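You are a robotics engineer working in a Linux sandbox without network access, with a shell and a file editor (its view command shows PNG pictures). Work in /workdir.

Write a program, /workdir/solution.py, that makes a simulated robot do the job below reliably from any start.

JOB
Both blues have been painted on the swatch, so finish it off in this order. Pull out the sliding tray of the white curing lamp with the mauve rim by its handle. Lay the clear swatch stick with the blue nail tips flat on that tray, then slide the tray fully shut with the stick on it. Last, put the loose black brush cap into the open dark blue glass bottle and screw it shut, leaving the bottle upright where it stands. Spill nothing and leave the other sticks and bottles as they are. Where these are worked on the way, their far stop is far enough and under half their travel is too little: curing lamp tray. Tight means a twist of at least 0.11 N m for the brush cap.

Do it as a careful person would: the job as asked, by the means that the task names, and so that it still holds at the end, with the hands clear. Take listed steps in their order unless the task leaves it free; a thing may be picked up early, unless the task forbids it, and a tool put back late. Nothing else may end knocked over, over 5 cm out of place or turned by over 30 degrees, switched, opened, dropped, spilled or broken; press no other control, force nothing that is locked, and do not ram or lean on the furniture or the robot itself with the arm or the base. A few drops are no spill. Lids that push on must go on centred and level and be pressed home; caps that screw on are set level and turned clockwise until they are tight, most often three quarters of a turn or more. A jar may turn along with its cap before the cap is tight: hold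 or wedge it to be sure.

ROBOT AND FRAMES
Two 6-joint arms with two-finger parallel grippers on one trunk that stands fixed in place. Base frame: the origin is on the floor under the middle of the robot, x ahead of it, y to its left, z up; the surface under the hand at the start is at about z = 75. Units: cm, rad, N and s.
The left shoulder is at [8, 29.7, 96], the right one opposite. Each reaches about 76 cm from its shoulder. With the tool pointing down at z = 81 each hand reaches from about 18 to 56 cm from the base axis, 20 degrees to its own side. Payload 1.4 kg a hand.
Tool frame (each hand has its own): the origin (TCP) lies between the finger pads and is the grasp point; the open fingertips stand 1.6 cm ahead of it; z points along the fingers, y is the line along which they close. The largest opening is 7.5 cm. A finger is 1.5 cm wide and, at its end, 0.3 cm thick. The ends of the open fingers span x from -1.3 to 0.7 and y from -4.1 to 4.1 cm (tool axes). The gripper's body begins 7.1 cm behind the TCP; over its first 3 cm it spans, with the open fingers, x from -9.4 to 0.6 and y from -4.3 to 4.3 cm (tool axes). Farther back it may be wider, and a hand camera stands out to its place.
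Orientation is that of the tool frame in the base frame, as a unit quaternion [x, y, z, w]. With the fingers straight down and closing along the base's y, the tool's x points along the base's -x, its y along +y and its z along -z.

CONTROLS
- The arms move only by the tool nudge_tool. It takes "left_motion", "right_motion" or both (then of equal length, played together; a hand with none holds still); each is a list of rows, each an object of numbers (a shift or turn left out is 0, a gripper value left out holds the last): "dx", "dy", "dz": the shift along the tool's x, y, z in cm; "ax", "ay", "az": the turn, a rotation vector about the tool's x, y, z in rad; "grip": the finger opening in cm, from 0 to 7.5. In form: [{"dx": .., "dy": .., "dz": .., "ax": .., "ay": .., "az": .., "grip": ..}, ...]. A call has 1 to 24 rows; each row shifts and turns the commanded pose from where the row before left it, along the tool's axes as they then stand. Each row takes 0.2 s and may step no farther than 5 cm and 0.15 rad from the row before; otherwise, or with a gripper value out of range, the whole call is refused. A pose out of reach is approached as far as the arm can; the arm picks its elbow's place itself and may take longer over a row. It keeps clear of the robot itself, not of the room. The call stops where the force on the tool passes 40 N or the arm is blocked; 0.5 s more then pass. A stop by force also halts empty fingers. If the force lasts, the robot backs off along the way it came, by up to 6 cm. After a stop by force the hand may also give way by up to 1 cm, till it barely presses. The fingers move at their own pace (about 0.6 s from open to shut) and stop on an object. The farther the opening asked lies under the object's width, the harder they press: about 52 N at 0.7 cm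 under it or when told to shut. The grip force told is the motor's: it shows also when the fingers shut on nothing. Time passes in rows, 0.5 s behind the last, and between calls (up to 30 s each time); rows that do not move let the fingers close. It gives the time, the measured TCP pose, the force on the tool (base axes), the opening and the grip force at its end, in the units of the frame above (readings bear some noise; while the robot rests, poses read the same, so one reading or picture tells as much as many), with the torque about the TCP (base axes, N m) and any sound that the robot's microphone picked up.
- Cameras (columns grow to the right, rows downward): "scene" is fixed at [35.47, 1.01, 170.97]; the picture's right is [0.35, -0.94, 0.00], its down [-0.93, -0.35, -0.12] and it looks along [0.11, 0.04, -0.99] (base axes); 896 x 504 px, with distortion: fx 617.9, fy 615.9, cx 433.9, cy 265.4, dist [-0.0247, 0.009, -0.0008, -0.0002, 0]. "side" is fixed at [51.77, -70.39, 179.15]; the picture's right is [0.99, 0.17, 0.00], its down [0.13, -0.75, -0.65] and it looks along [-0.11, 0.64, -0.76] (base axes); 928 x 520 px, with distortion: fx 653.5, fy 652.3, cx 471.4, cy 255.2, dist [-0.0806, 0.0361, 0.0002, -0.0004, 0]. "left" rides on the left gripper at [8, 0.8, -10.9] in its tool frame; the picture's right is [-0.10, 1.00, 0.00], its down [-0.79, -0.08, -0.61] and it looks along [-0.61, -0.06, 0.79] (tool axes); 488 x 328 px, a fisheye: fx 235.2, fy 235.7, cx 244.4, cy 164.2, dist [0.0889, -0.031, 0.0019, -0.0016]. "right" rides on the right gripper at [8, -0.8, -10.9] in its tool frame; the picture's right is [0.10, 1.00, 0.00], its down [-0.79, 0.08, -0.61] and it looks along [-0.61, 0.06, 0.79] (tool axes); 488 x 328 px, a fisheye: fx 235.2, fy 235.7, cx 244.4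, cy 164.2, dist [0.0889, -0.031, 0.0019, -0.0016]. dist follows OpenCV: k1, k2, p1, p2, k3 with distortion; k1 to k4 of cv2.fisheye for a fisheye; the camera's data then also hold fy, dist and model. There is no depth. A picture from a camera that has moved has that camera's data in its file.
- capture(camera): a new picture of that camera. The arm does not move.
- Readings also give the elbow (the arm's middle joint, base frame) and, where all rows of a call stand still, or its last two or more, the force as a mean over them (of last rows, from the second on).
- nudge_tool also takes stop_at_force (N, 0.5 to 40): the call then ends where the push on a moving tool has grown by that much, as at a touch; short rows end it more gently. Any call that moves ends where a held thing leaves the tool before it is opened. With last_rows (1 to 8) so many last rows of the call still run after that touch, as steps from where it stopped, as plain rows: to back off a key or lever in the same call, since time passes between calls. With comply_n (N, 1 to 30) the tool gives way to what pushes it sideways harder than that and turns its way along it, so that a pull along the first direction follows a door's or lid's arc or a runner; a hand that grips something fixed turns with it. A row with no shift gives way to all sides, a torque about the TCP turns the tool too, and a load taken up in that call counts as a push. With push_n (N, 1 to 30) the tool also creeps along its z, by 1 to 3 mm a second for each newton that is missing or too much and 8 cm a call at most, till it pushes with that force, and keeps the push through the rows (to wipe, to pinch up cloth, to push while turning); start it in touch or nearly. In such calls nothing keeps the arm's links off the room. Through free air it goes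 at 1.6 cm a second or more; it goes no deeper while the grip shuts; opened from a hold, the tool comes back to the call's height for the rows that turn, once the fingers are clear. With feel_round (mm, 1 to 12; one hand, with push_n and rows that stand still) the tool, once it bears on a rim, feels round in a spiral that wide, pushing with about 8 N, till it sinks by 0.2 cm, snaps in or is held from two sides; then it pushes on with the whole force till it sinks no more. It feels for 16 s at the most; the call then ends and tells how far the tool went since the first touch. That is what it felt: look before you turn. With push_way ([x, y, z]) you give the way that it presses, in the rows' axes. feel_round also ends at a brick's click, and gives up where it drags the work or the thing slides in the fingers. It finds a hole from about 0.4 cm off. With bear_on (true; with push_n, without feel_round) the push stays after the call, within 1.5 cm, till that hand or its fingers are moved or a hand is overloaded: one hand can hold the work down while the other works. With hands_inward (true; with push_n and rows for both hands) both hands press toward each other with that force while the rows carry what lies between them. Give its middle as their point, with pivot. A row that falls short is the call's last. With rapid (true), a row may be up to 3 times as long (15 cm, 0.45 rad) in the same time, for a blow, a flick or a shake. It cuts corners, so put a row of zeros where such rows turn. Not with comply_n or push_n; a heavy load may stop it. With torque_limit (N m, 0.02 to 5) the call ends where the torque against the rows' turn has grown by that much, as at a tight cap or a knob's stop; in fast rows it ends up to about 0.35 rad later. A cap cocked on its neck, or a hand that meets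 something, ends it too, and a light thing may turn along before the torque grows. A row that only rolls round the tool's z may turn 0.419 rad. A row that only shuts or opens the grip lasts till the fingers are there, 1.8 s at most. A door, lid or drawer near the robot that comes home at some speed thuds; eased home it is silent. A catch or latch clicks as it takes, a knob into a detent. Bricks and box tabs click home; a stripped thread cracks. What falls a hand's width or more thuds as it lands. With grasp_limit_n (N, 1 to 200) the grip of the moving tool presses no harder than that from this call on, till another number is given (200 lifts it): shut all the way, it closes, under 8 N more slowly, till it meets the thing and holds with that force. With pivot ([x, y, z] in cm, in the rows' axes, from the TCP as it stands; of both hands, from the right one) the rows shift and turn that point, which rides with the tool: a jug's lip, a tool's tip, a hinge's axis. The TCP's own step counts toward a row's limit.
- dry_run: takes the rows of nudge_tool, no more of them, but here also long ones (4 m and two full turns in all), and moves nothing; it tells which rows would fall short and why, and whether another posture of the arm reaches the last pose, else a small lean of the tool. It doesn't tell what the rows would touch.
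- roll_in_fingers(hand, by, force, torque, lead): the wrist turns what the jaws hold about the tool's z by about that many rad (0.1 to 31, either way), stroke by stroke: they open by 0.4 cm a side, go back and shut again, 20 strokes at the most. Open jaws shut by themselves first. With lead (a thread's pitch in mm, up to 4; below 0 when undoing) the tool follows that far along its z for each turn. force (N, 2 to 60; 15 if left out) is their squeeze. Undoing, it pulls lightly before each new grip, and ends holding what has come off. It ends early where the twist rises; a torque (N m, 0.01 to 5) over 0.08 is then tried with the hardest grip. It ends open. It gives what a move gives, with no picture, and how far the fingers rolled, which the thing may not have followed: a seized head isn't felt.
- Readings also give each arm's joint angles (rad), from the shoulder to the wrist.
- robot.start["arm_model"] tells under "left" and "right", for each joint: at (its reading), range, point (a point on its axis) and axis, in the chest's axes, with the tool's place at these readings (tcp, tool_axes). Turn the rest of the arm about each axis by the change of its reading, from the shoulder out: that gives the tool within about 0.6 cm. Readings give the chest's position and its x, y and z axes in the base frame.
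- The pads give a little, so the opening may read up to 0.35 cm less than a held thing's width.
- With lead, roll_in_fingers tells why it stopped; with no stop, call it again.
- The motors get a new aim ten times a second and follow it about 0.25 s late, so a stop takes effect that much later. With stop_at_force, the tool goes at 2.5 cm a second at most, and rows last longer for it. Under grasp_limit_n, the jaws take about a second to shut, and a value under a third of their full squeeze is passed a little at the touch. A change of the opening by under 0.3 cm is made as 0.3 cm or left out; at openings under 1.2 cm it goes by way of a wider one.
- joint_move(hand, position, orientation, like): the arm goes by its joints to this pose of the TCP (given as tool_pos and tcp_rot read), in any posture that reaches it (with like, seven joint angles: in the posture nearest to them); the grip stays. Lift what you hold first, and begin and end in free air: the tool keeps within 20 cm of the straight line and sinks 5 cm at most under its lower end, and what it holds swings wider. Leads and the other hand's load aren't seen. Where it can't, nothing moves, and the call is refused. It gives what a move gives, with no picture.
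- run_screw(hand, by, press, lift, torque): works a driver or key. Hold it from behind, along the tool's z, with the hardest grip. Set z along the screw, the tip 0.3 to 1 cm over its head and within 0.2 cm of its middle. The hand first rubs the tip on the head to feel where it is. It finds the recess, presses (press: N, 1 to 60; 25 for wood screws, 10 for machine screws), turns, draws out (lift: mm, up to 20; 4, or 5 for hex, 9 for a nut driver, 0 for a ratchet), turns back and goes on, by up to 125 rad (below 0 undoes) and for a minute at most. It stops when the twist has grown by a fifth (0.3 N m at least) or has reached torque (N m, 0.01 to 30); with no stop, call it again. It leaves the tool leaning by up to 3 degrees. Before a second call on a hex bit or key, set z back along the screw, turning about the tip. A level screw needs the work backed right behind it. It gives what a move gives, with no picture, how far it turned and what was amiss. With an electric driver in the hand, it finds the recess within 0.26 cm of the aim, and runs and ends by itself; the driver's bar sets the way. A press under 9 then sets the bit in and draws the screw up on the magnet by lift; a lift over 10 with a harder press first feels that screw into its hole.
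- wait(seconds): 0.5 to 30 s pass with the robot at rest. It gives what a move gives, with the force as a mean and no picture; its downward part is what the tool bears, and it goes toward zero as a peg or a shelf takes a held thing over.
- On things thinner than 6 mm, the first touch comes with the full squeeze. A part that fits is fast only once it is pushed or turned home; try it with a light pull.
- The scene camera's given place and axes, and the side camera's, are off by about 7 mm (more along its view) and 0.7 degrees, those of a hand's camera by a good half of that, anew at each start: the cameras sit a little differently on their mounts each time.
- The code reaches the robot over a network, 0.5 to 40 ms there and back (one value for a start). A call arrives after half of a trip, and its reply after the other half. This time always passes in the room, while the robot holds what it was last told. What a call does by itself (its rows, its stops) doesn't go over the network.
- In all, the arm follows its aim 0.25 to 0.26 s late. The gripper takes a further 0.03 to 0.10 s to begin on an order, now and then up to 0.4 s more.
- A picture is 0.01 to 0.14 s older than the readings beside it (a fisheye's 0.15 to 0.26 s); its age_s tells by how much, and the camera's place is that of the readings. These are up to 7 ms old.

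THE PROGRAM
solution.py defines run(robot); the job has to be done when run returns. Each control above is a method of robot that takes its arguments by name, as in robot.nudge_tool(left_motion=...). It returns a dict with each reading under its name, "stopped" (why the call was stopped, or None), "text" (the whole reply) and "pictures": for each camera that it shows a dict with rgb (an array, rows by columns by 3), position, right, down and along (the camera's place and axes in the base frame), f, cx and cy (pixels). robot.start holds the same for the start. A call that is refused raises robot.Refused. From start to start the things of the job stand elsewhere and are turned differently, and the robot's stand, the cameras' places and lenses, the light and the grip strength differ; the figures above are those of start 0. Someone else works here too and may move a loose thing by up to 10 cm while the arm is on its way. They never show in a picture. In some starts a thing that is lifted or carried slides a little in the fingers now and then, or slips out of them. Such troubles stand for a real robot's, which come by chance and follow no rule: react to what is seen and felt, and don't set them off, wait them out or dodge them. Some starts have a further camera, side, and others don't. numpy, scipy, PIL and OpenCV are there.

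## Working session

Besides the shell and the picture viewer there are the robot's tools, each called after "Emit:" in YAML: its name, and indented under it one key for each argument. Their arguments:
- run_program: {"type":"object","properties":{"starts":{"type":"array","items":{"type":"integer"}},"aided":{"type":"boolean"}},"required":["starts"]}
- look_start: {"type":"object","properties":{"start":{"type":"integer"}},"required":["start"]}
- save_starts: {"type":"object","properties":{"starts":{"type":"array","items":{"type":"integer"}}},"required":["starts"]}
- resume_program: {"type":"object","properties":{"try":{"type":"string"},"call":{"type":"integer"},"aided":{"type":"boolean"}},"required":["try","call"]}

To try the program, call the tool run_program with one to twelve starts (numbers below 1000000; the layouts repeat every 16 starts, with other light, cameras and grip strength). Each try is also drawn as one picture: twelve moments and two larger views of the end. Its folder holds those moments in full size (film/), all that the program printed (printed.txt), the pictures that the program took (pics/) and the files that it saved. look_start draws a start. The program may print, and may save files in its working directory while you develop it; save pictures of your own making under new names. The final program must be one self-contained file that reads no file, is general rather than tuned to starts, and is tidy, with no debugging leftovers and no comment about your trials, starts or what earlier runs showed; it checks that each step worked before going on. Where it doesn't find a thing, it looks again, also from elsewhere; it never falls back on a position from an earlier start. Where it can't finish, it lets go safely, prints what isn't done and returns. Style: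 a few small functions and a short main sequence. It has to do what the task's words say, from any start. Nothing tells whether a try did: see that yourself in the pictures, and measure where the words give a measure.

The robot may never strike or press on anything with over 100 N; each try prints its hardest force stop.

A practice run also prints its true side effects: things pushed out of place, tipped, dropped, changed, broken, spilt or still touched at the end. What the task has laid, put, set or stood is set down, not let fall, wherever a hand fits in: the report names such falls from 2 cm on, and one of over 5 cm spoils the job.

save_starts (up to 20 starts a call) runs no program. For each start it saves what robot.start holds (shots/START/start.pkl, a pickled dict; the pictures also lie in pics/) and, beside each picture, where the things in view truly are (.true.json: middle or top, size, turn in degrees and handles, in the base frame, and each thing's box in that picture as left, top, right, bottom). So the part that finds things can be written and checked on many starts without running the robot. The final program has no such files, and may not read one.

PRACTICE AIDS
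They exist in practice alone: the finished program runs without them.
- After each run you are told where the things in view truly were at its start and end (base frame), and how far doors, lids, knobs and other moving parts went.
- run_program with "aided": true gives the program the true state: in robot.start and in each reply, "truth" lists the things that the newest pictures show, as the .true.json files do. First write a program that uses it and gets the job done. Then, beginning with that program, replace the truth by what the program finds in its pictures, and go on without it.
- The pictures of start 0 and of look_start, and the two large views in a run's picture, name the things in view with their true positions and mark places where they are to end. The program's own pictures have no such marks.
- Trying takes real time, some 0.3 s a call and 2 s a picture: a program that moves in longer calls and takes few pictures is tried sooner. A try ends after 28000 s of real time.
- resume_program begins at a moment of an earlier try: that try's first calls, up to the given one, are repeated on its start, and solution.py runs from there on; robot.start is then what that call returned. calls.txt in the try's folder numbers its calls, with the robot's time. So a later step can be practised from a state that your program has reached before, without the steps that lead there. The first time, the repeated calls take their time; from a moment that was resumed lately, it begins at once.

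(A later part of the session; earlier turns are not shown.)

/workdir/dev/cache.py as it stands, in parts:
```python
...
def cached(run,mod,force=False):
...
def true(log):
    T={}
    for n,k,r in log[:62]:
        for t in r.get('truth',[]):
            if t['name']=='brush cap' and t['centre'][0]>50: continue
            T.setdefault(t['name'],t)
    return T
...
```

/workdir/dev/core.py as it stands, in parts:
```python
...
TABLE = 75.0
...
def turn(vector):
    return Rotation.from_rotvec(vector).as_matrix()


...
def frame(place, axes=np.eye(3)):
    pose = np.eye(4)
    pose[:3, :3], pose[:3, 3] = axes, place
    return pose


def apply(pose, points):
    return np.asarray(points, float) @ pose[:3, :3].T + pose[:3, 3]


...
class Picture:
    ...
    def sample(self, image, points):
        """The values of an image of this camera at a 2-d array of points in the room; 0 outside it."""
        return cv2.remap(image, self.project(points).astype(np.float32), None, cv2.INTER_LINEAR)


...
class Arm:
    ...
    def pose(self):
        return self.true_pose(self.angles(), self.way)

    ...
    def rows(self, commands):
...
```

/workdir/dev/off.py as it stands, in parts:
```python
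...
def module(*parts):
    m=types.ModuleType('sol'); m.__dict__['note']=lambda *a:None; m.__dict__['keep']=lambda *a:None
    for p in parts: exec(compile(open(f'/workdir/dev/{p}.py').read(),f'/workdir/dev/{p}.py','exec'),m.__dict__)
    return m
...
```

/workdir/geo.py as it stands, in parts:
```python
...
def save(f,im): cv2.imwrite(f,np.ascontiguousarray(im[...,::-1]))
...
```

View /tmp/a.png

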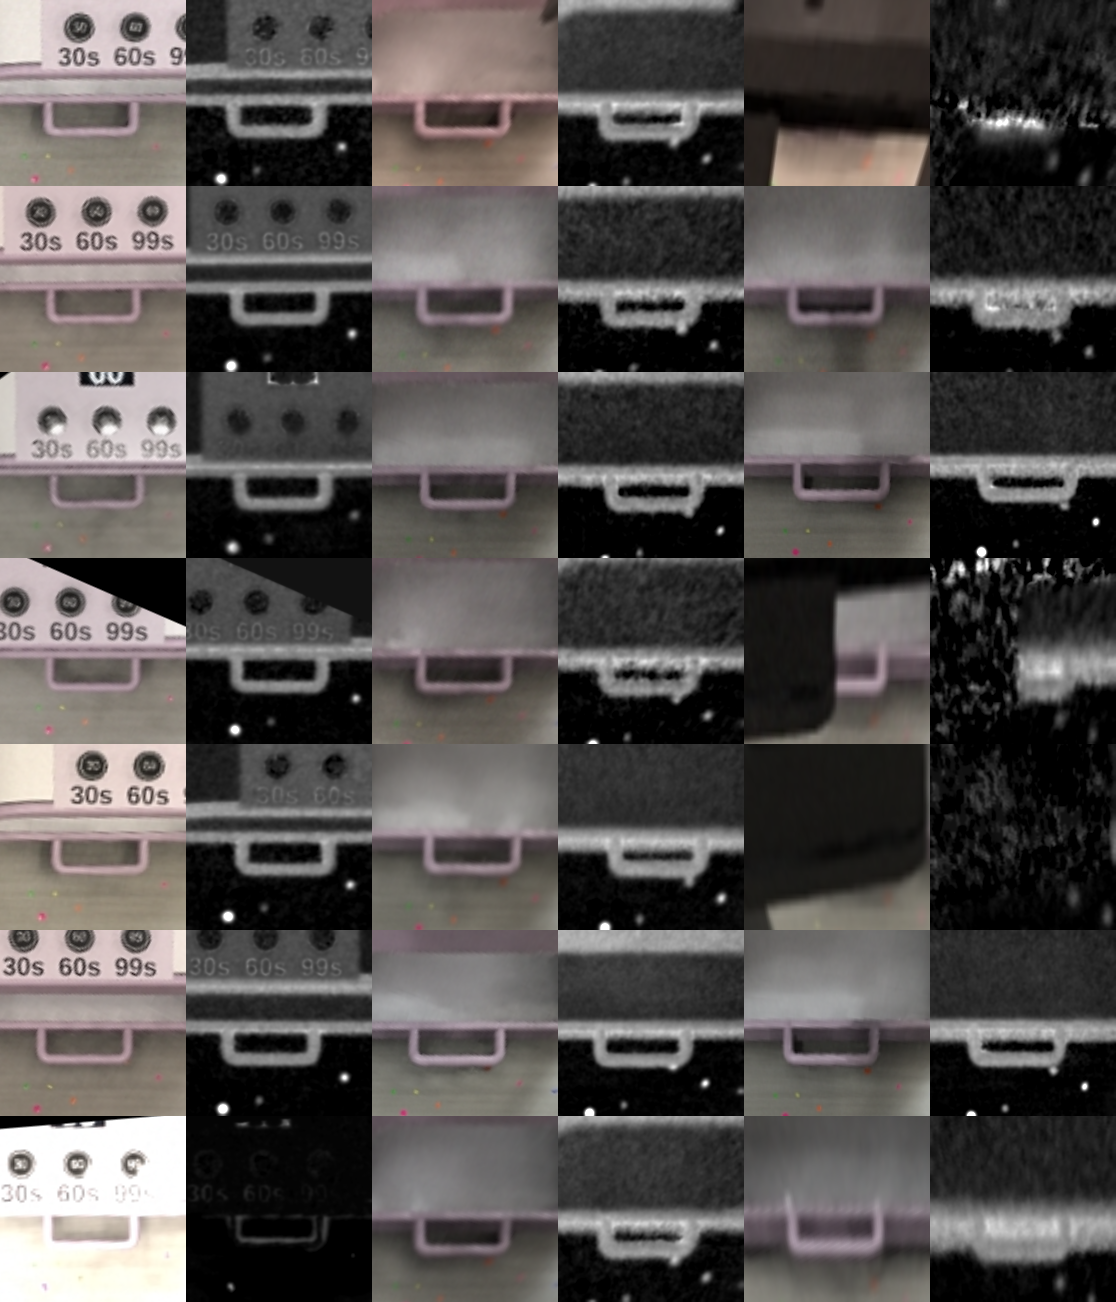

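```bash
cd /workdir && cat > dev/see.py <<'E'


# ---------------------------------------------------------------- finding things

def rod(a, b, radius):
    """The corners of a cylinder from a to b."""
    across = np.linalg.svd([np.subtract(b, a)])[2][1:]
    angles = np.linspace(0, 2 * np.pi, 24, endpoint=False)
    ring = radius * np.c_[np.cos(angles), np.sin(angles)] @ across
    return np.vstack([ring + a, ring + b])


def slab(xs, ys, zs):
    return np.array([[x, y, z] for x in xs for y in ys for z in zs], float)


# Each shape lists convex parts with their colours. Its frame stands on the ground under it, with x along its yaw.
HANDLE = [("mauve", rod((0, -3.1, 1.5), (0, 3.1, 1.5), 0.3)), ("mauve", slab((2.35, 2.7), (-7.5, 7.5), (0.7, 1.8))),
          *[("mauve", rod((0, y, 1.5), (2.5, y, 1.5), 0.3)) for y in (-3.03, 3.03)]]
BUTTONS = [("black", rod((5.7, y, 9.2), (5.7, y, 9.5), 0.95)) for y in (-3.6, 0, 3.6)]
STICK = [("navy", slab((-2.3, -0.14), (-0.5, 0.5), (0.3, 0.4))), ("cyan", slab((1.06, 3.22), (-0.5, 0.5), (0.3, 0.4)))]
CAP = [("black", rod((-1.85, 0, 0.95), (1.85, 0, 0.95), 0.92)), ("navy", rod((1.85, 0, 0.95), (4.15, 0, 0.95), 0.22)),
       ("black", rod((4.15, 0, 0.95), (5.1, 0, 0.95), 0.17))]
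BOTTLE = [("polish", rod((0, 0, 2.4), (0, 0, 2.7), 1.35))]


def ramp(values, low, high):
    return np.clip((values - low) / (high - low), 0, 1)


def colours(picture):
    """How surely each pixel has each colour, judged against the grey of the table top."""
    table = np.dstack([*np.meshgrid(np.arange(24, 56, 0.5), np.arange(-25, 35, 0.5)), np.full((120, 64), TABLE)])
    seen = picture.sample(picture.rgb, table)[picture.sample(picture.clear, table) > 0.99]
    grey = np.median(seen if len(seen) > 50 else picture.rgb.reshape(-1, 3), axis=0)
    red, green, blue = np.moveaxis(np.log((cv2.GaussianBlur(np.float32(picture.rgb), (0, 0), 0.6) + 6) / np.float32(grey + 6)), -1, 0)
    bluish, greenish = ramp(blue - red, 0.2, 0.6), ramp((green - red) / np.maximum(blue - red, 0.1), 0.35, 0.55)
    navy = bluish * (1 - greenish)
    glint = ramp(red, -0.2, 0.2) * (cv2.dilate(navy, np.ones((15, 15))) > 0.5)
    return {"navy": navy, "cyan": bluish * greenish,
            "polish": np.maximum(navy, glint * 0),
            "black": ramp(-(red + green) / 2, 0.35, 0.85) * (1 - bluish),
            "mauve": ramp((red + blue) / 2 - green, 0.04, 0.12) * ramp(abs(blue - red), 0.3, 0.2)}


def stand(place):
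    """The frame of a place, which is x, y, the ground's z, and the yaw in degrees."""
    return frame(place[:3], turn([0, 0, np.radians(place[3])]))


def match(picture, shape, place, reach, spins, pixel):
    """Where a shape fits a picture best within `reach` of a place, and how well, from 0 to 1."""
    eye, level = picture.pose[:3, 3], place[2] + shape[0][1][:, 2].mean()
    half = int((max(np.linalg.norm(corners[:, :2], axis=1).max() for _, corners in shape) + 1.5) / pixel)
    steps = np.arange(-half - int(reach / pixel), half + int(reach / pixel) + 1) * pixel
    plane = np.dstack([*np.meshgrid(place[0] + steps, place[1] + steps), np.full((len(steps),) * 2, level)])
    seen = {colour: picture.sample(picture.colours[colour] * picture.clear, plane) for colour, _ in shape}
    margin, best = cv2.getStructuringElement(cv2.MORPH_ELLIPSE, (int(0.6 / pixel) * 2 + 1,) * 2), (-1, place)
    for spin in spins:
        drawn = {colour: np.zeros((2 * half + 1,) * 2, np.float32) for colour in seen}
        for colour, corners in shape:
            points = apply(stand(place + [0, 0, 0, spin]), corners) - eye
            points = (eye + points * (level - eye[2]) / points[:, 2:])[:, :2] - place[:2]
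            cv2.fillConvexPoly(drawn[colour], cv2.convexHull(np.int32((points / pixel + half) * 16)), 1, shift=4)
        shared = sum(cv2.matchTemplate(seen[colour], drawn[colour], cv2.TM_CCORR) for colour in seen)
        around = cv2.matchTemplate(sum(seen.values()), cv2.dilate(sum(drawn.values()), margin), cv2.TM_CCORR)
        scores = cv2.GaussianBlur(2 * shared / (around + sum(drawn.values()).sum()), (0, 0), 1)
        _, score, _, (u, v) = cv2.minMaxLoc(scores)
        if score > best[0]:
            best = score, place + [steps[half + u], steps[half + v], 0, spin]
    return best


def locate(picture, shape, place, reach, swing=180):
    """Look for a shape within `reach` cm and `swing` degrees of a place. Gives the fit, from 0 to 1, and the place."""
    if not hasattr(picture, "colours"):
        picture.colours = colours(picture)
    place = np.array(place, float)
    for reach, swing, step, pixel in ((reach, swing, 10, 0.25), (0.8, min(swing, 8), 2, 0.08), (0.25, min(swing, 1.5), 0.5, 0.03)):
        score, place = match(picture, shape, place, reach, np.arange(-(swing // step), swing // step + 1) * step, pixel)
    return score, place
E
cat > dev/tsee.py <<'E'
import sys; sys.path.insert(0,'/workdir')
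from dev.cache import *
mod=module('core','calib','see'); which=sys.argv[1].split(',')
for run in eval('RUNS['+sys.argv[2]+']'):
    log,arms,scene,shots,P=cached(run,mod); T=true(log); L=[p for p in P.values() if p.cam!='scene' and p.i<60]
    t=T['blue swatch stick']; c=T['brush cap']['centre']; h=T['curing lamp tray']['handles'][0]
    things=dict(HANDLE=([*h[:2],75,0],20),BUTTONS=([*h[:2],75,0],10),STICK=([*t['centre'][:2],75,t['yaw']],180),CAP=([c[0]-1.65,c[1],75,0],180),BOTTLE=([*T['blue polish bottle']['centre'][:2],75,0],0))
    for name in which:
        tr,sw=things[name]; out=[]; t0=time.time()
        for p in [scene]+L:
            s,pl=mod.locate(p,getattr(mod,name),[40,0,75,0] if 'HANDLE'!=name!='BUTTONS' else [60,10,75,0],35 if 'HANDLE'!=name!='BUTTONS' else 25,sw); d=pl-tr; d[3]=(d[3]+180)%360-180
            e=p.pose[:3,3]-pl[:3]; out.append((s,p.i,d,np.degrees(np.arctan2(np.hypot(*e[:2]),e[2]))))
        good=[o for o in out if np.hypot(*o[2][:2])<1.5 and abs(o[2][3])<20]; bad=max([o[0] for o in out if not any(o is g for g in good)]+[0])
        print(run[4:],name,'false %.2f'%bad,'%.1fs'%((time.time()-t0)/len(out)),' | '.join('%d:%.2f %.0f° %.0f,%.0f,%.1f'%(i,s,a,d[0]*10,d[1]*10,d[3]) for s,i,d,a in good if s>.5 and a<50),flush=True)
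E
(python3 dev/tsee.py HANDLE,BUTTONS,STICK,CAP,BOTTLE 0:4:2 > /tmp/c0.txt & python3 dev/tsee.py HANDLE,BUTTONS,STICK,CAP,BOTTLE 1:4:2 > /tmp/c1.txt; wait); cat /tmp/c0.txt /tmp/c1.txt | sort -s -k2,2
```

```text
start21 BOTTLE false 0.44 0.0s 3:0.91 30° -2,1,0.0 | 6:0.79 8° -2,1,0.0 | 12:0.78 28° -0,-2,0.0 | 36:0.92 22° -2,-1,0.0 | 54:0.56 1° -1,1,0.0
start3 BOTTLE false 0.46 0.0s 3:0.92 20° -1,-2,0.0 | 6:0.91 19° -3,-3,0.0 | 12:0.91 19° -1,-4,0.0 | 15:0.91 37° -5,-1,0.0 | 18:0.92 21° -3,-3,0.0 | 36:0.89 33° -3,-4,0.0 | 54:0.93 19° -2,-2,0.0
start28 BOTTLE false 0.45 0.0s 3:0.91 12° -2,-2,0.0 | 6:0.92 15° -2,-3,0.0 | 12:0.84 38° -1,-5,0.0 | 15:0.92 34° -3,-4,0.0 | 27:0.88 33° -2,1,0.0 | 36:0.90 22° -2,-3,0.0 | 43:0.87 40° -3,1,0.0 | 47:0.70 34° 1,3,0.0 | 51:0.76 26° -2,-4,0.0
start17 BOTTLE false 0.44 0.0s 3:0.93 19° -0,0,0.0 | 6:0.60 1° -1,0,0.0 | 12:0.82 32° -1,-1,0.0 | 21:0.57 12° 3,2,0.0 | 27:0.86 40° -2,5,0.0 | 36:0.91 17° -2,0,0.0 | 47:0.89 38° -1,2,0.0 | 54:0.54 0° -0,0,0.0
start21 BUTTONS false 0.68 0.4s 3:0.56 21° -2,2,0.0
start3 BUTTONS false 0.66 0.4s 47:0.76 35° 5,-3,0.0
start28 BUTTONS false 0.65 0.4s 3:0.53 8° -2,-1,1.0
start17 BUTTONS false 0.67 0.4s 
start21 CAP false 0.77 0.4s 18:0.79 27° -0,-1,-0.5
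start3 CAP false 0.75 0.4s 57:0.75 15° -2,-4,0.5
start28 CAP false 0.74 0.5s 47:0.71 48° 0,4,-4.5
start17 CAP false 0.75 0.4s 18:0.78 27° -1,-1,-1.0 | 54:0.80 27° 0,1,-2.0
start21 HANDLE false 0.85 0.5s 3:0.70 21° -4,2,0.0 | 33:0.79 39° -5,4,-0.5
start3 HANDLE false 0.87 0.5s 3:0.61 5° -2,-2,0.5 | 33:0.82 33° -5,-1,0.0 | 47:0.83 34° 2,-2,0.0
start28 HANDLE false 0.86 0.4s 3:0.71 8° -5,-0,0.5 | 9:0.79 49° -5,-2,0.0 | 21:0.78 47° -6,-2,1.0 | 33:0.80 35° -5,1,0.0 | 47:0.79 43° -5,1,0.0
start17 HANDLE false 0.85 0.5s 3:0.62 10° 0,-0,-0.5 | 33:0.80 40° -3,2,0.0
start21 STICK false 0.49 0.3s 3:0.87 19° -2,-0,0.0 | 6:0.87 40° -3,1,0.5 | 21:0.88 34° -2,-1,0.5 | 27:0.63 9° 1,1,-3.5 | 36:0.88 36° -3,-0,0.0 | 43:0.88 16° -2,-1,-0.5 | 47:0.90 16° -1,-1,0.0 | 54:0.86 48° -3,2,0.5
start3 STICK false 0.51 0.3s 3:0.86 13° -3,-2,0.5 | 27:0.60 18° -1,-1,-2.5 | 30:0.89 48° -4,-3,0.0 | 36:0.85 50° -4,-3,-1.5 | 43:0.87 11° -3,-3,0.0 | 50:0.85 14° -3,-2,-0.5
start28 STICK false 0.50 0.3s 3:0.87 1° -3,-2,1.0 | 6:0.86 44° -4,-2,0.5 | 9:0.88 41° -4,-3,0.5 | 21:0.87 36° -4,-3,0.5 | 30:0.87 45° -5,-2,0.0 | 40:0.84 42° -4,-2,0.5 | 47:0.89 15° -3,-0,0.5 | 54:0.89 38° -4,-1,0.5
start17 STICK false 0.35 0.3s 3:0.87 23° 0,1,0.0 | 6:0.87 31° -1,1,0.0 | 15:0.84 44° -1,1,-0.5 | 21:0.86 24° -0,1,0.0 | 27:0.88 18° -1,3,-0.5 | 36:0.86 28° -1,2,0.5 | 40:0.86 41° -1,1,0.0 | 43:0.57 26° -1,2,2.5 | 47:0.89 17° -1,2,0.0 | 51:0.84 49° -1,2,0.0 | 54:0.86 34° -0,2,0.0
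```

```bash
cd /workdir && python3 - <<'E'
from dev.cache import *
mod=module('core','calib','see'); rows=[]
for run in [RUNS[i] for i in(0,1,2,3,6,10)]:
    log,arms,scene,shots,P=cached(run,mod); T=true(log); L=[p for p in P.values() if p.i>shots[-1].i and p.cam=='right' and p.i<60]+[shots[2],shots[0]]; ims=[]
    for c,z,ps in((np.array(T['brush cap']['centre']),75.95,(scene,L[0])),(T['blue polish bottle']['centre'],77.6,(L[1],))):
      for p in ps:
        C=mod.colours(p); w=4 if z<77 else 2.5; res=w/100
        im=top(p,c[0]-w,c[0]+w,c[1]-w,c[1]+w,res,z)[:200,:200]; rgb=p.rgb; p.rgb=np.uint8(np.dstack([C['black'],C['cyan'],C['navy']])*255)
        ims+=[im,top(p,c[0]-w,c[0]+w,c[1]-w,c[1]+w,res,z)[:200,:200]]; p.rgb=rgb
        if z<77: s,pl=mod.locate(p,mod.CAP,[40,0,75,0],35); print(run,p.i,round(s,2),pl-[c[0]-1.65,c[1],75,0],mod.locate(p,mod.CAP,[*c[:2],75,0],3,20)[0])
    rows.append(np.hstack(ims))
save('/tmp/a.png',np.vstack(rows))
E
```

```text
011_start21 3 0.7 [-26.44  52.38   0.    91.5 ] 0.7407931685447693
011_start21 51 0.7 [  27.49   34.39    0.   -189.5 ] 0.757242739200592
011_start28 3 0.63 [-27.4   36.97   0.    13.  ] 0.75053471326828
011_start28 51 0.71 [ 31.39  32.31   0.   -15.5 ] 0.7660467624664307
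011_start3 3 0.64 [-18.85  22.83   0.   -11.  ] 0.7672262191772461
011_start3 54 0.69 [30.84 34.77  0.   12.5 ] 0.7599834203720093
011_start17 3 0.65 [-27.55  41.93   0.    21.  ] 0.7874995470046997
011_start17 51 0.71 [  27.93   34.27    0.   -189.5 ] 0.7563138604164124
010_start8 3 0.63 [-21.5   39.85   0.     0.  ] 0.7606596350669861
010_start8 39 0.66 [31.09 34.91  0.   10.5 ] 0.7724217176437378
008_start1 3 0.64 [-18.8   13.93   0.    20.5 ] 0.7267076373100281
008_start1 9 0.68 [-18.93   3.07   0.   -23.5 ] 0.781717836856842
```

View /tmp/a.png

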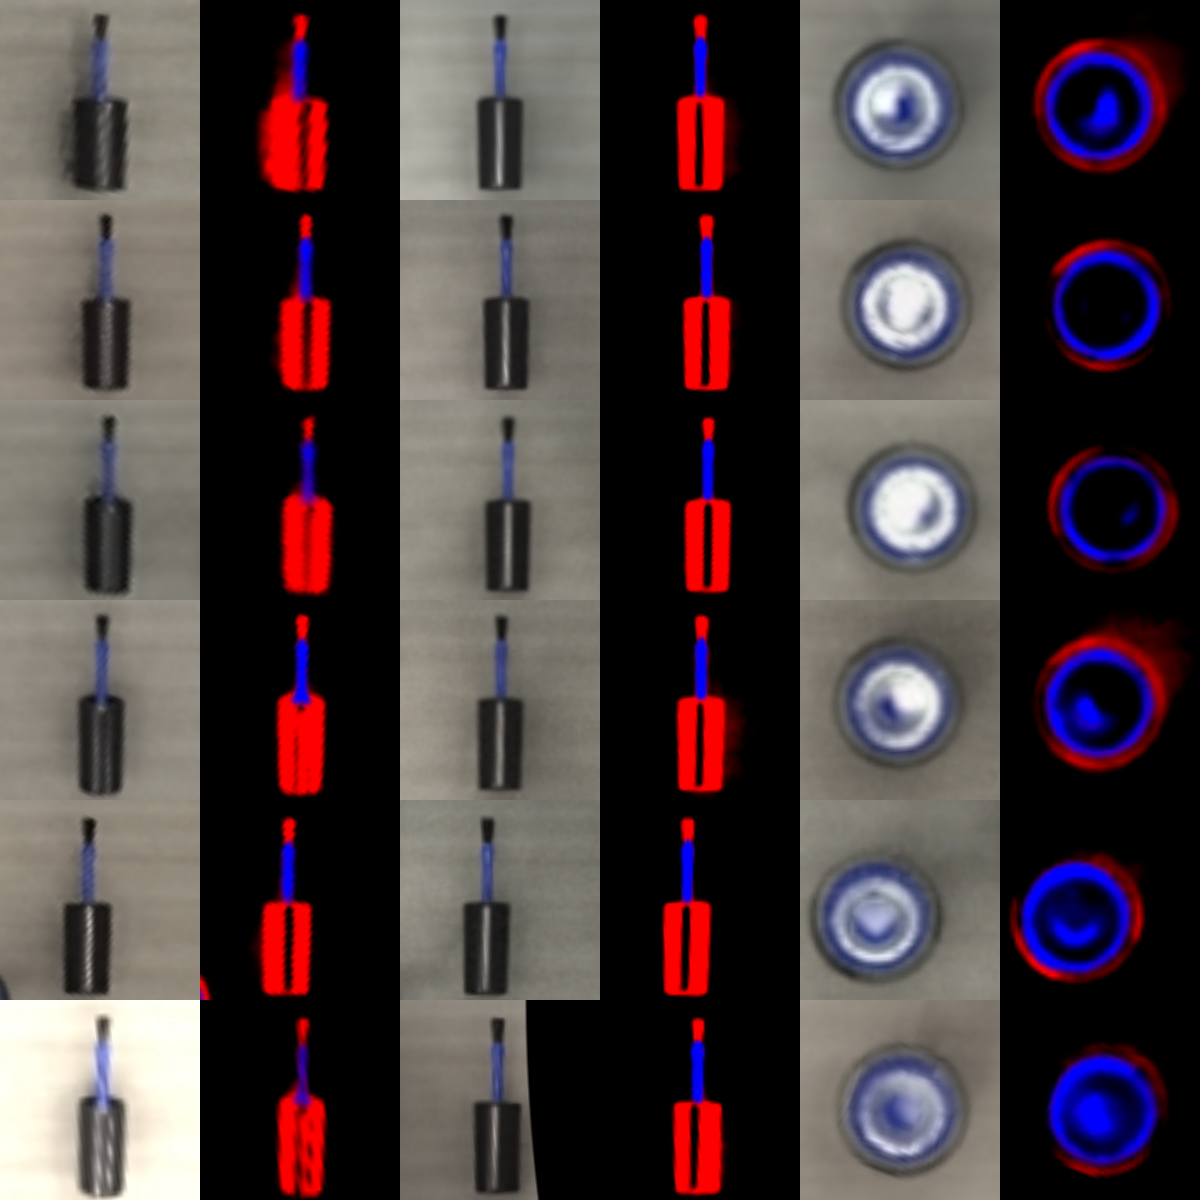

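```bash
cd /workdir; ls; ls dev runs; cat b.sh; cat dev/core.py
```

```text
__pycache__
b.sh
dev
geo.py
ov.py
pics
recal.py
runs
shots
showlog.py
solution.py
start0
truth.py
dev:
cache.py
calib.py
core.py
debug.py
e1.py
e2.py
e3.py
e4.py
e5.py
fit.py
fit2.py
gauge.py
lib0.py
off.py
pnp.py
reg.py
see.py
survey_run.py
terms.py
tips.py
tsee.py

runs:
002_start0
003_start0
003_start10
003_start7
005_start0
005_start1
006_start0
006_start1
007_start0
008_start1
009_start0
010_start11
010_start2
010_start21
010_start28
010_start3
010_start8
011_start17
011_start21
011_start28
011_start3
#!/bin/bash
cd /workdir; cat $(for p in "$@"; do echo dev/$p.py; done) dev/debug.py > solution.py; python3 -m py_compile solution.py
"""Cure a swatch stick in the lamp's tray, then screw the brush cap onto its bottle."""
import cv2
import numpy as np
from scipy.optimize import least_squares
from scipy.spatial.transform import Rotation

TABLE = 75.0
UP = np.array([0.0, 0.0, 1.0])


class Failed(Exception):
    """A step can't be finished."""


# ---------------------------------------------------------------- geometry

def turn(vector):
    return Rotation.from_rotvec(vector).as_matrix()


def turn_of(matrix):
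    return Rotation.from_matrix(matrix).as_rotvec()


def frame(place, axes=np.eye(3)):
    pose = np.eye(4)
    pose[:3, :3], pose[:3, 3] = axes, place
    return pose


def apply(pose, points):
    return np.asarray(points, float) @ pose[:3, :3].T + pose[:3, 3]


def shifted(pose, shift):
    return frame(pose[:3, 3] + shift, pose[:3, :3])


def heading(yaw):
    return np.array([np.cos(np.radians(yaw)), np.sin(np.radians(yaw)), 0.0])


def tool_pose(place, yaw=0.0, pitch=0.0, point=(0, 0, 0)):
    """The tool with its `point` at `place`, the fingers leaning from straight down toward `yaw` by `pitch` degrees."""
    axes = turn([0, 0, np.radians(yaw)]) @ turn([0, -np.radians(pitch), 0]) @ np.diag([-1.0, 1.0, -1.0])
    return frame(np.asarray(place, float) - axes @ point, axes)


def gap(a, b):
    """The shift and the turn, in base axes, that lead from pose a to pose b."""
    return b[:3, 3] - a[:3, 3], turn_of(b[:3, :3] @ a[:3, :3].T)


def line(a, b, step=2.5):
    shift, spin = gap(a, b)
    count = int(max(np.linalg.norm(shift) / step, np.linalg.norm(spin) / 0.12)) + 1
    return [frame(a[:3, 3] + shift * t, turn(spin * t) @ a[:3, :3]) for t in np.arange(1, count + 1) / count]


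# ---------------------------------------------------------------- cameras

class Picture:
    """A picture with its lens. `pose` is the best known place of the camera."""

    def __init__(self, data):
        self.rgb = data["rgb"]
        self.pose = self.told = frame(data["position"], np.array([data["right"], data["down"], data["along"]]).T)
        self.focal = np.array([data["f"], data.get("fy", data["f"])])
        self.middle = np.array([data["cx"], data["cy"]])
        self.fisheye = data.get("model") == "fisheye"
        self.dist = np.array(data.get("dist", [0.0] * 5), float)
        self.clear = np.ones(self.rgb.shape[:2], np.float32)

    def bend(self, angle):
        return angle * np.polyval([*self.dist[3::-1], 1.0], angle ** 2)

    def project(self, points):
        x, y, z = np.moveaxis((np.asarray(points) - self.pose[:3, 3]) @ self.pose[:3, :3], -1, 0)
        if self.fisheye:
            radius = np.hypot(x, y) + 1e-9
            scale = self.bend(np.minimum(np.arctan2(radius, z), 1.4)) / radius
            return np.stack([x * scale, y * scale], -1) * self.focal + self.middle
        k1, k2, p1, p2, k3 = self.dist
        x, y = (np.clip(v / np.maximum(z, 1e-3), -1.2, 1.2) for v in (x, y))
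        square = x * x + y * y
        scale = 1 + square * (k1 + square * (k2 + square * k3)) + 2 * (p1 * y + p2 * x)
        return np.stack([x * scale + p2 * square, y * scale + p1 * square], -1) * self.focal + self.middle

    def rays(self, pixels):
        """Where pixels of a hand camera look, in the camera's axes."""
        flat = (pixels - self.middle) / self.focal
        radius = np.linalg.norm(flat, axis=-1, keepdims=True) + 1e-9
        angles = np.linspace(0, 1.4, 500)
        angle = np.interp(radius, self.bend(angles), angles)
        return np.concatenate([flat / radius * np.sin(angle), np.cos(angle)], -1)

    def hit(self, rays, height):
        ways = rays @ self.pose[:3, :3].T
        return self.pose[:3, 3] + ways * (height - self.pose[2, 3]) / np.minimum(ways[..., 2:], -0.02)

    def sample(self, image, points):
        """The values of an image of this camera at a 2-d array of points in the room; 0 outside it."""
        return cv2.remap(image, self.project(points).astype(np.float32), None, cv2.INTER_LINEAR)


# ---------------------------------------------------------------- arms

class Arm:
    """One arm. Its poses are true poses: the readings, corrected by what the calibration found."""

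    JOINTS = [0, 1, 3, 4, 5, 6]
    FRICTION = np.radians([0.2, 0.7, 0.42, 0.28, 0.38, 0.3])    # how far each joint trails its command
    PLAY = np.radians([0.12, 0.09, 0.08, 0, 0, 0.04])           # how far each link trails its motor
    SAG = np.array([0, 1.4, 0.0, 9.5, 3.0, 0]) * 1e-4           # rad for each cm of the hand's lever
    SPREAD = np.r_[0.005, 0.009, 0.006, [0.06] * 3, 0.2, 0.35, 0.12, 0.35, 0.35, 0.6, [0.006] * 3]    # of the errors in assume()

    def __init__(self, robot, side):
        self.robot, self.side, self.reply = robot, side, robot.start
        model = robot.start["arm_model"][side]
        chest = frame(robot.start["chest position"], np.array(robot.start["chest axes"]).T)
        self.zero, self.range, points, axes = (np.array(model[key])[self.JOINTS] for key in ("at", "range", "point", "axis"))
        self.points, self.axes = apply(chest, points), axes @ chest[:3, :3].T
        self.axes /= np.linalg.norm(self.axes, axis=1, keepdims=True)
        self.tool = chest @ frame(model["tcp"], turn(turn_of(np.array(model["tool_axes"]).T)))
        self.mount = np.linalg.inv(self.told_pose()) @ Picture(robot.start["pictures"][side]).told
        self.assume(np.zeros(15))
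        self.way = np.zeros(6)          # the way that each joint last went, from -1 to 1
        self.aim = self.command = self.angles()

    def assume(self, errors):
        """Take on joint offsets, the tool's miss in the first posture, and the camera's shift and turn on its mount."""
        self.offsets, miss, shift, spin = np.split(errors, [6, 9, 12])
        self.shift = miss + self.tool[:3, 3] - self.chain(self.zero + self.slack(self.zero))[0][:3, 3]
        self.camera = self.mount @ frame(shift, turn(spin))

    def read(self, name):
        return np.array(self.reply[f"{self.side}_{name}"], float)

    def angles(self):
        """The joint angles, refined by the tool's pose, which is told more finely."""
        angles = self.read("joint angles")[self.JOINTS]
        for _ in range(2):
            angles = angles + self.step(angles, self.told_pose(), 30)[0]
        return angles

    def told_pose(self):
        return frame(self.read("tool_pos"), Rotation.from_quat(self.read("tcp_rot")).as_matrix())

    def chain(self, angles):
        """The tool's pose by the arm's model, and a point on each joint's axis with that axis."""
        pose, points, axes = np.eye(4), np.zeros((6, 3)), np.zeros((6, 3))
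        for i, spin in enumerate(turn(self.axes * (angles - self.zero)[:, None])):
            points[i], axes[i] = apply(pose, self.points[i]), pose[:3, :3] @ self.axes[i]
            pose = pose @ frame(self.points[i] - spin @ self.points[i], spin)
        return pose @ self.tool, points, axes

    def slack(self, angles):
        pose, points, axes = self.chain(angles)
        lever = apply(pose, [-4, 0, -10]) - points
        return self.offsets + self.SAG * (lever[:, 0] * axes[:, 1] - lever[:, 1] * axes[:, 0])

    def true_pose(self, angles, way=0.0):
        return shifted(self.chain(angles + self.slack(angles) - self.PLAY * way)[0], self.shift)

    def pose(self):
        return self.true_pose(self.angles(), self.way)

    def step(self, angles, pose, damping):
        """A change of the model's joint angles toward a pose, and how far that pose is."""
        now, points, axes = self.chain(angles)
        weight = np.array([1, 1, 1, 20, 20, 20.0])
        miss = np.concatenate(gap(now, pose)) * weight
        slope = np.hstack([np.cross(axes, now[:3, 3] - points), axes]) * weight
        return np.linalg.solve(slope @ slope.T + damping * np.eye(6), slope @ miss), np.linalg.norm(miss)

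    def solve(self, pose, near):
        """The joint angles next to `near` that give a pose, or None."""
        angles = np.array(near)
        low, high = self.range.T + [[0.06], [-0.06]]
        low[2] = 0.4
        for _ in range(25):
            step, miss = self.step(angles + self.slack(angles), shifted(pose, -self.shift), 0.3)
            if miss < 0.01:
                return angles
            moved = np.clip(angles + step / max(1.0, np.abs(step).max() / 0.6), low, high)
            if np.abs(moved - angles).max() < 2e-5:
                break
            angles = moved
        return None

    def posture(self, pose):
        """The joint angles that give a pose with the elbow up, or None."""
        toward = pose[:3, 3] - 22 * pose[:3, 2] - self.points[0]
        swing = np.arctan2(toward[1], toward[0])
        roll = (np.arctan2(pose[1, 1], pose[0, 1]) - np.pi / 2 - swing + np.pi) % (2 * np.pi) - np.pi
        return self.solve(pose, [swing * self.axes[0, 2], 0.7, 1.4, 0.8, 1.57, np.clip(roll * self.axes[5, 2], -1.9, 1.9)])

    def trace(self, poses, near):
        """The joint angles along a path, or None where the arm can't follow it."""
        path = []
        for pose in poses:
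            angles = self.solve(pose, near)
            if angles is None or np.abs(angles - near).max() > 0.5:
                return None
            path.append(near := angles)
        return path

    def rows(self, commands):
        rows, last = [], self.chain(self.command)[0]
        for command in commands:
            for pose in line(last, self.chain(command)[0], 4.5):
                step = np.linalg.inv(last) @ pose
                rows.append(dict(zip(("dx", "dy", "dz", "ax", "ay", "az"), np.r_[step[:3, 3], turn_of(step[:3, :3])].tolist())))
                last = pose
        return rows

    def nudge(self, rows, **options):
        """Play rows. True if nothing stopped them."""
        for first in range(0, len(rows), 24):
            self.reply = self.robot.nudge_tool(**{f"{self.side}_motion": rows[first:first + 24]}, **options)
            if self.reply["stopped"]:
                self.aim = self.command = self.angles()
                return False
        return True

    def follow(self, path, **options):
        """Move through joint angles, each joint's command leading by its friction. True if nothing stopped it."""
        commands, command = [], self.command
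        for angles in path:
            way = np.clip(self.way + (angles - self.aim) / 0.003, -1, 1)
            command = command + angles - self.aim + self.FRICTION * (way - self.way)
            commands.append(command)
            self.aim, self.way = angles, way
        rows, self.command = self.rows(commands), command
        return self.nudge(rows, **options)

    def move(self, pose, step=2.5, **options):
        """Go straight to a pose. True if nothing stopped it."""
        path = self.trace(line(self.true_pose(self.aim), pose, step), self.aim)
        if path is None:
            raise Failed(f"the {self.side} arm can't reach there")
        return self.follow(path, **options)

    def swing(self, angles):
        """Go to joint angles, all joints together."""
        count = int(np.abs(angles - self.aim).max() / 0.07) + 1
        return self.follow(list(np.linspace(self.aim, angles, count + 1)[1:]))

    def settle(self, tolerance=0.08):
        """In free air, shake the joints' friction loose until the tool stands at its aim."""
        for _ in range(7):
            if np.linalg.norm(gap(self.pose(), self.true_pose(self.aim))[0] * [1, 1, 0.7]) < tolerance:
                break
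            command = self.command + 0.8 * (self.aim - self.angles()) - 0.5 * self.FRICTION * self.way
            rows = self.rows([command + 1.5 * self.FRICTION * swing for swing in (1, -0.8, 0.6, -0.4, 0.2, 0)])
            self.command, self.way = command, np.zeros(6)
            self.nudge(rows)

    def glide(self, pose, step=0.5, lag=0.7):
        """Go to a pose in short steps, making up each step's miss in the next. False if the tool is held back by `lag`."""
        for stop in line(self.true_pose(self.aim), pose, step):
            self.command = self.command + 0.5 * (self.aim - self.angles())
            moved = self.move(stop)
            note('   glide', gap(self.true_pose(self.aim), self.pose())[0] * 10, self.read('force'))
            if not moved or np.linalg.norm(gap(self.pose(), stop)[0]) > lag:
                return False
        return True

    def grip(self, opening, force=200):
        self.nudge([{"grip": opening}], grasp_limit_n=force)
        return float(self.read("opening"))

    def look(self):
        self.reply = self.robot.wait(seconds=0.7)
        picture = Picture(self.robot.capture(camera=self.side)["pictures"][self.side])
        picture.arm, picture.angles, picture.way = self, self.angles(), self.way
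        picture.pose = self.pose() @ self.camera
        return picture
```

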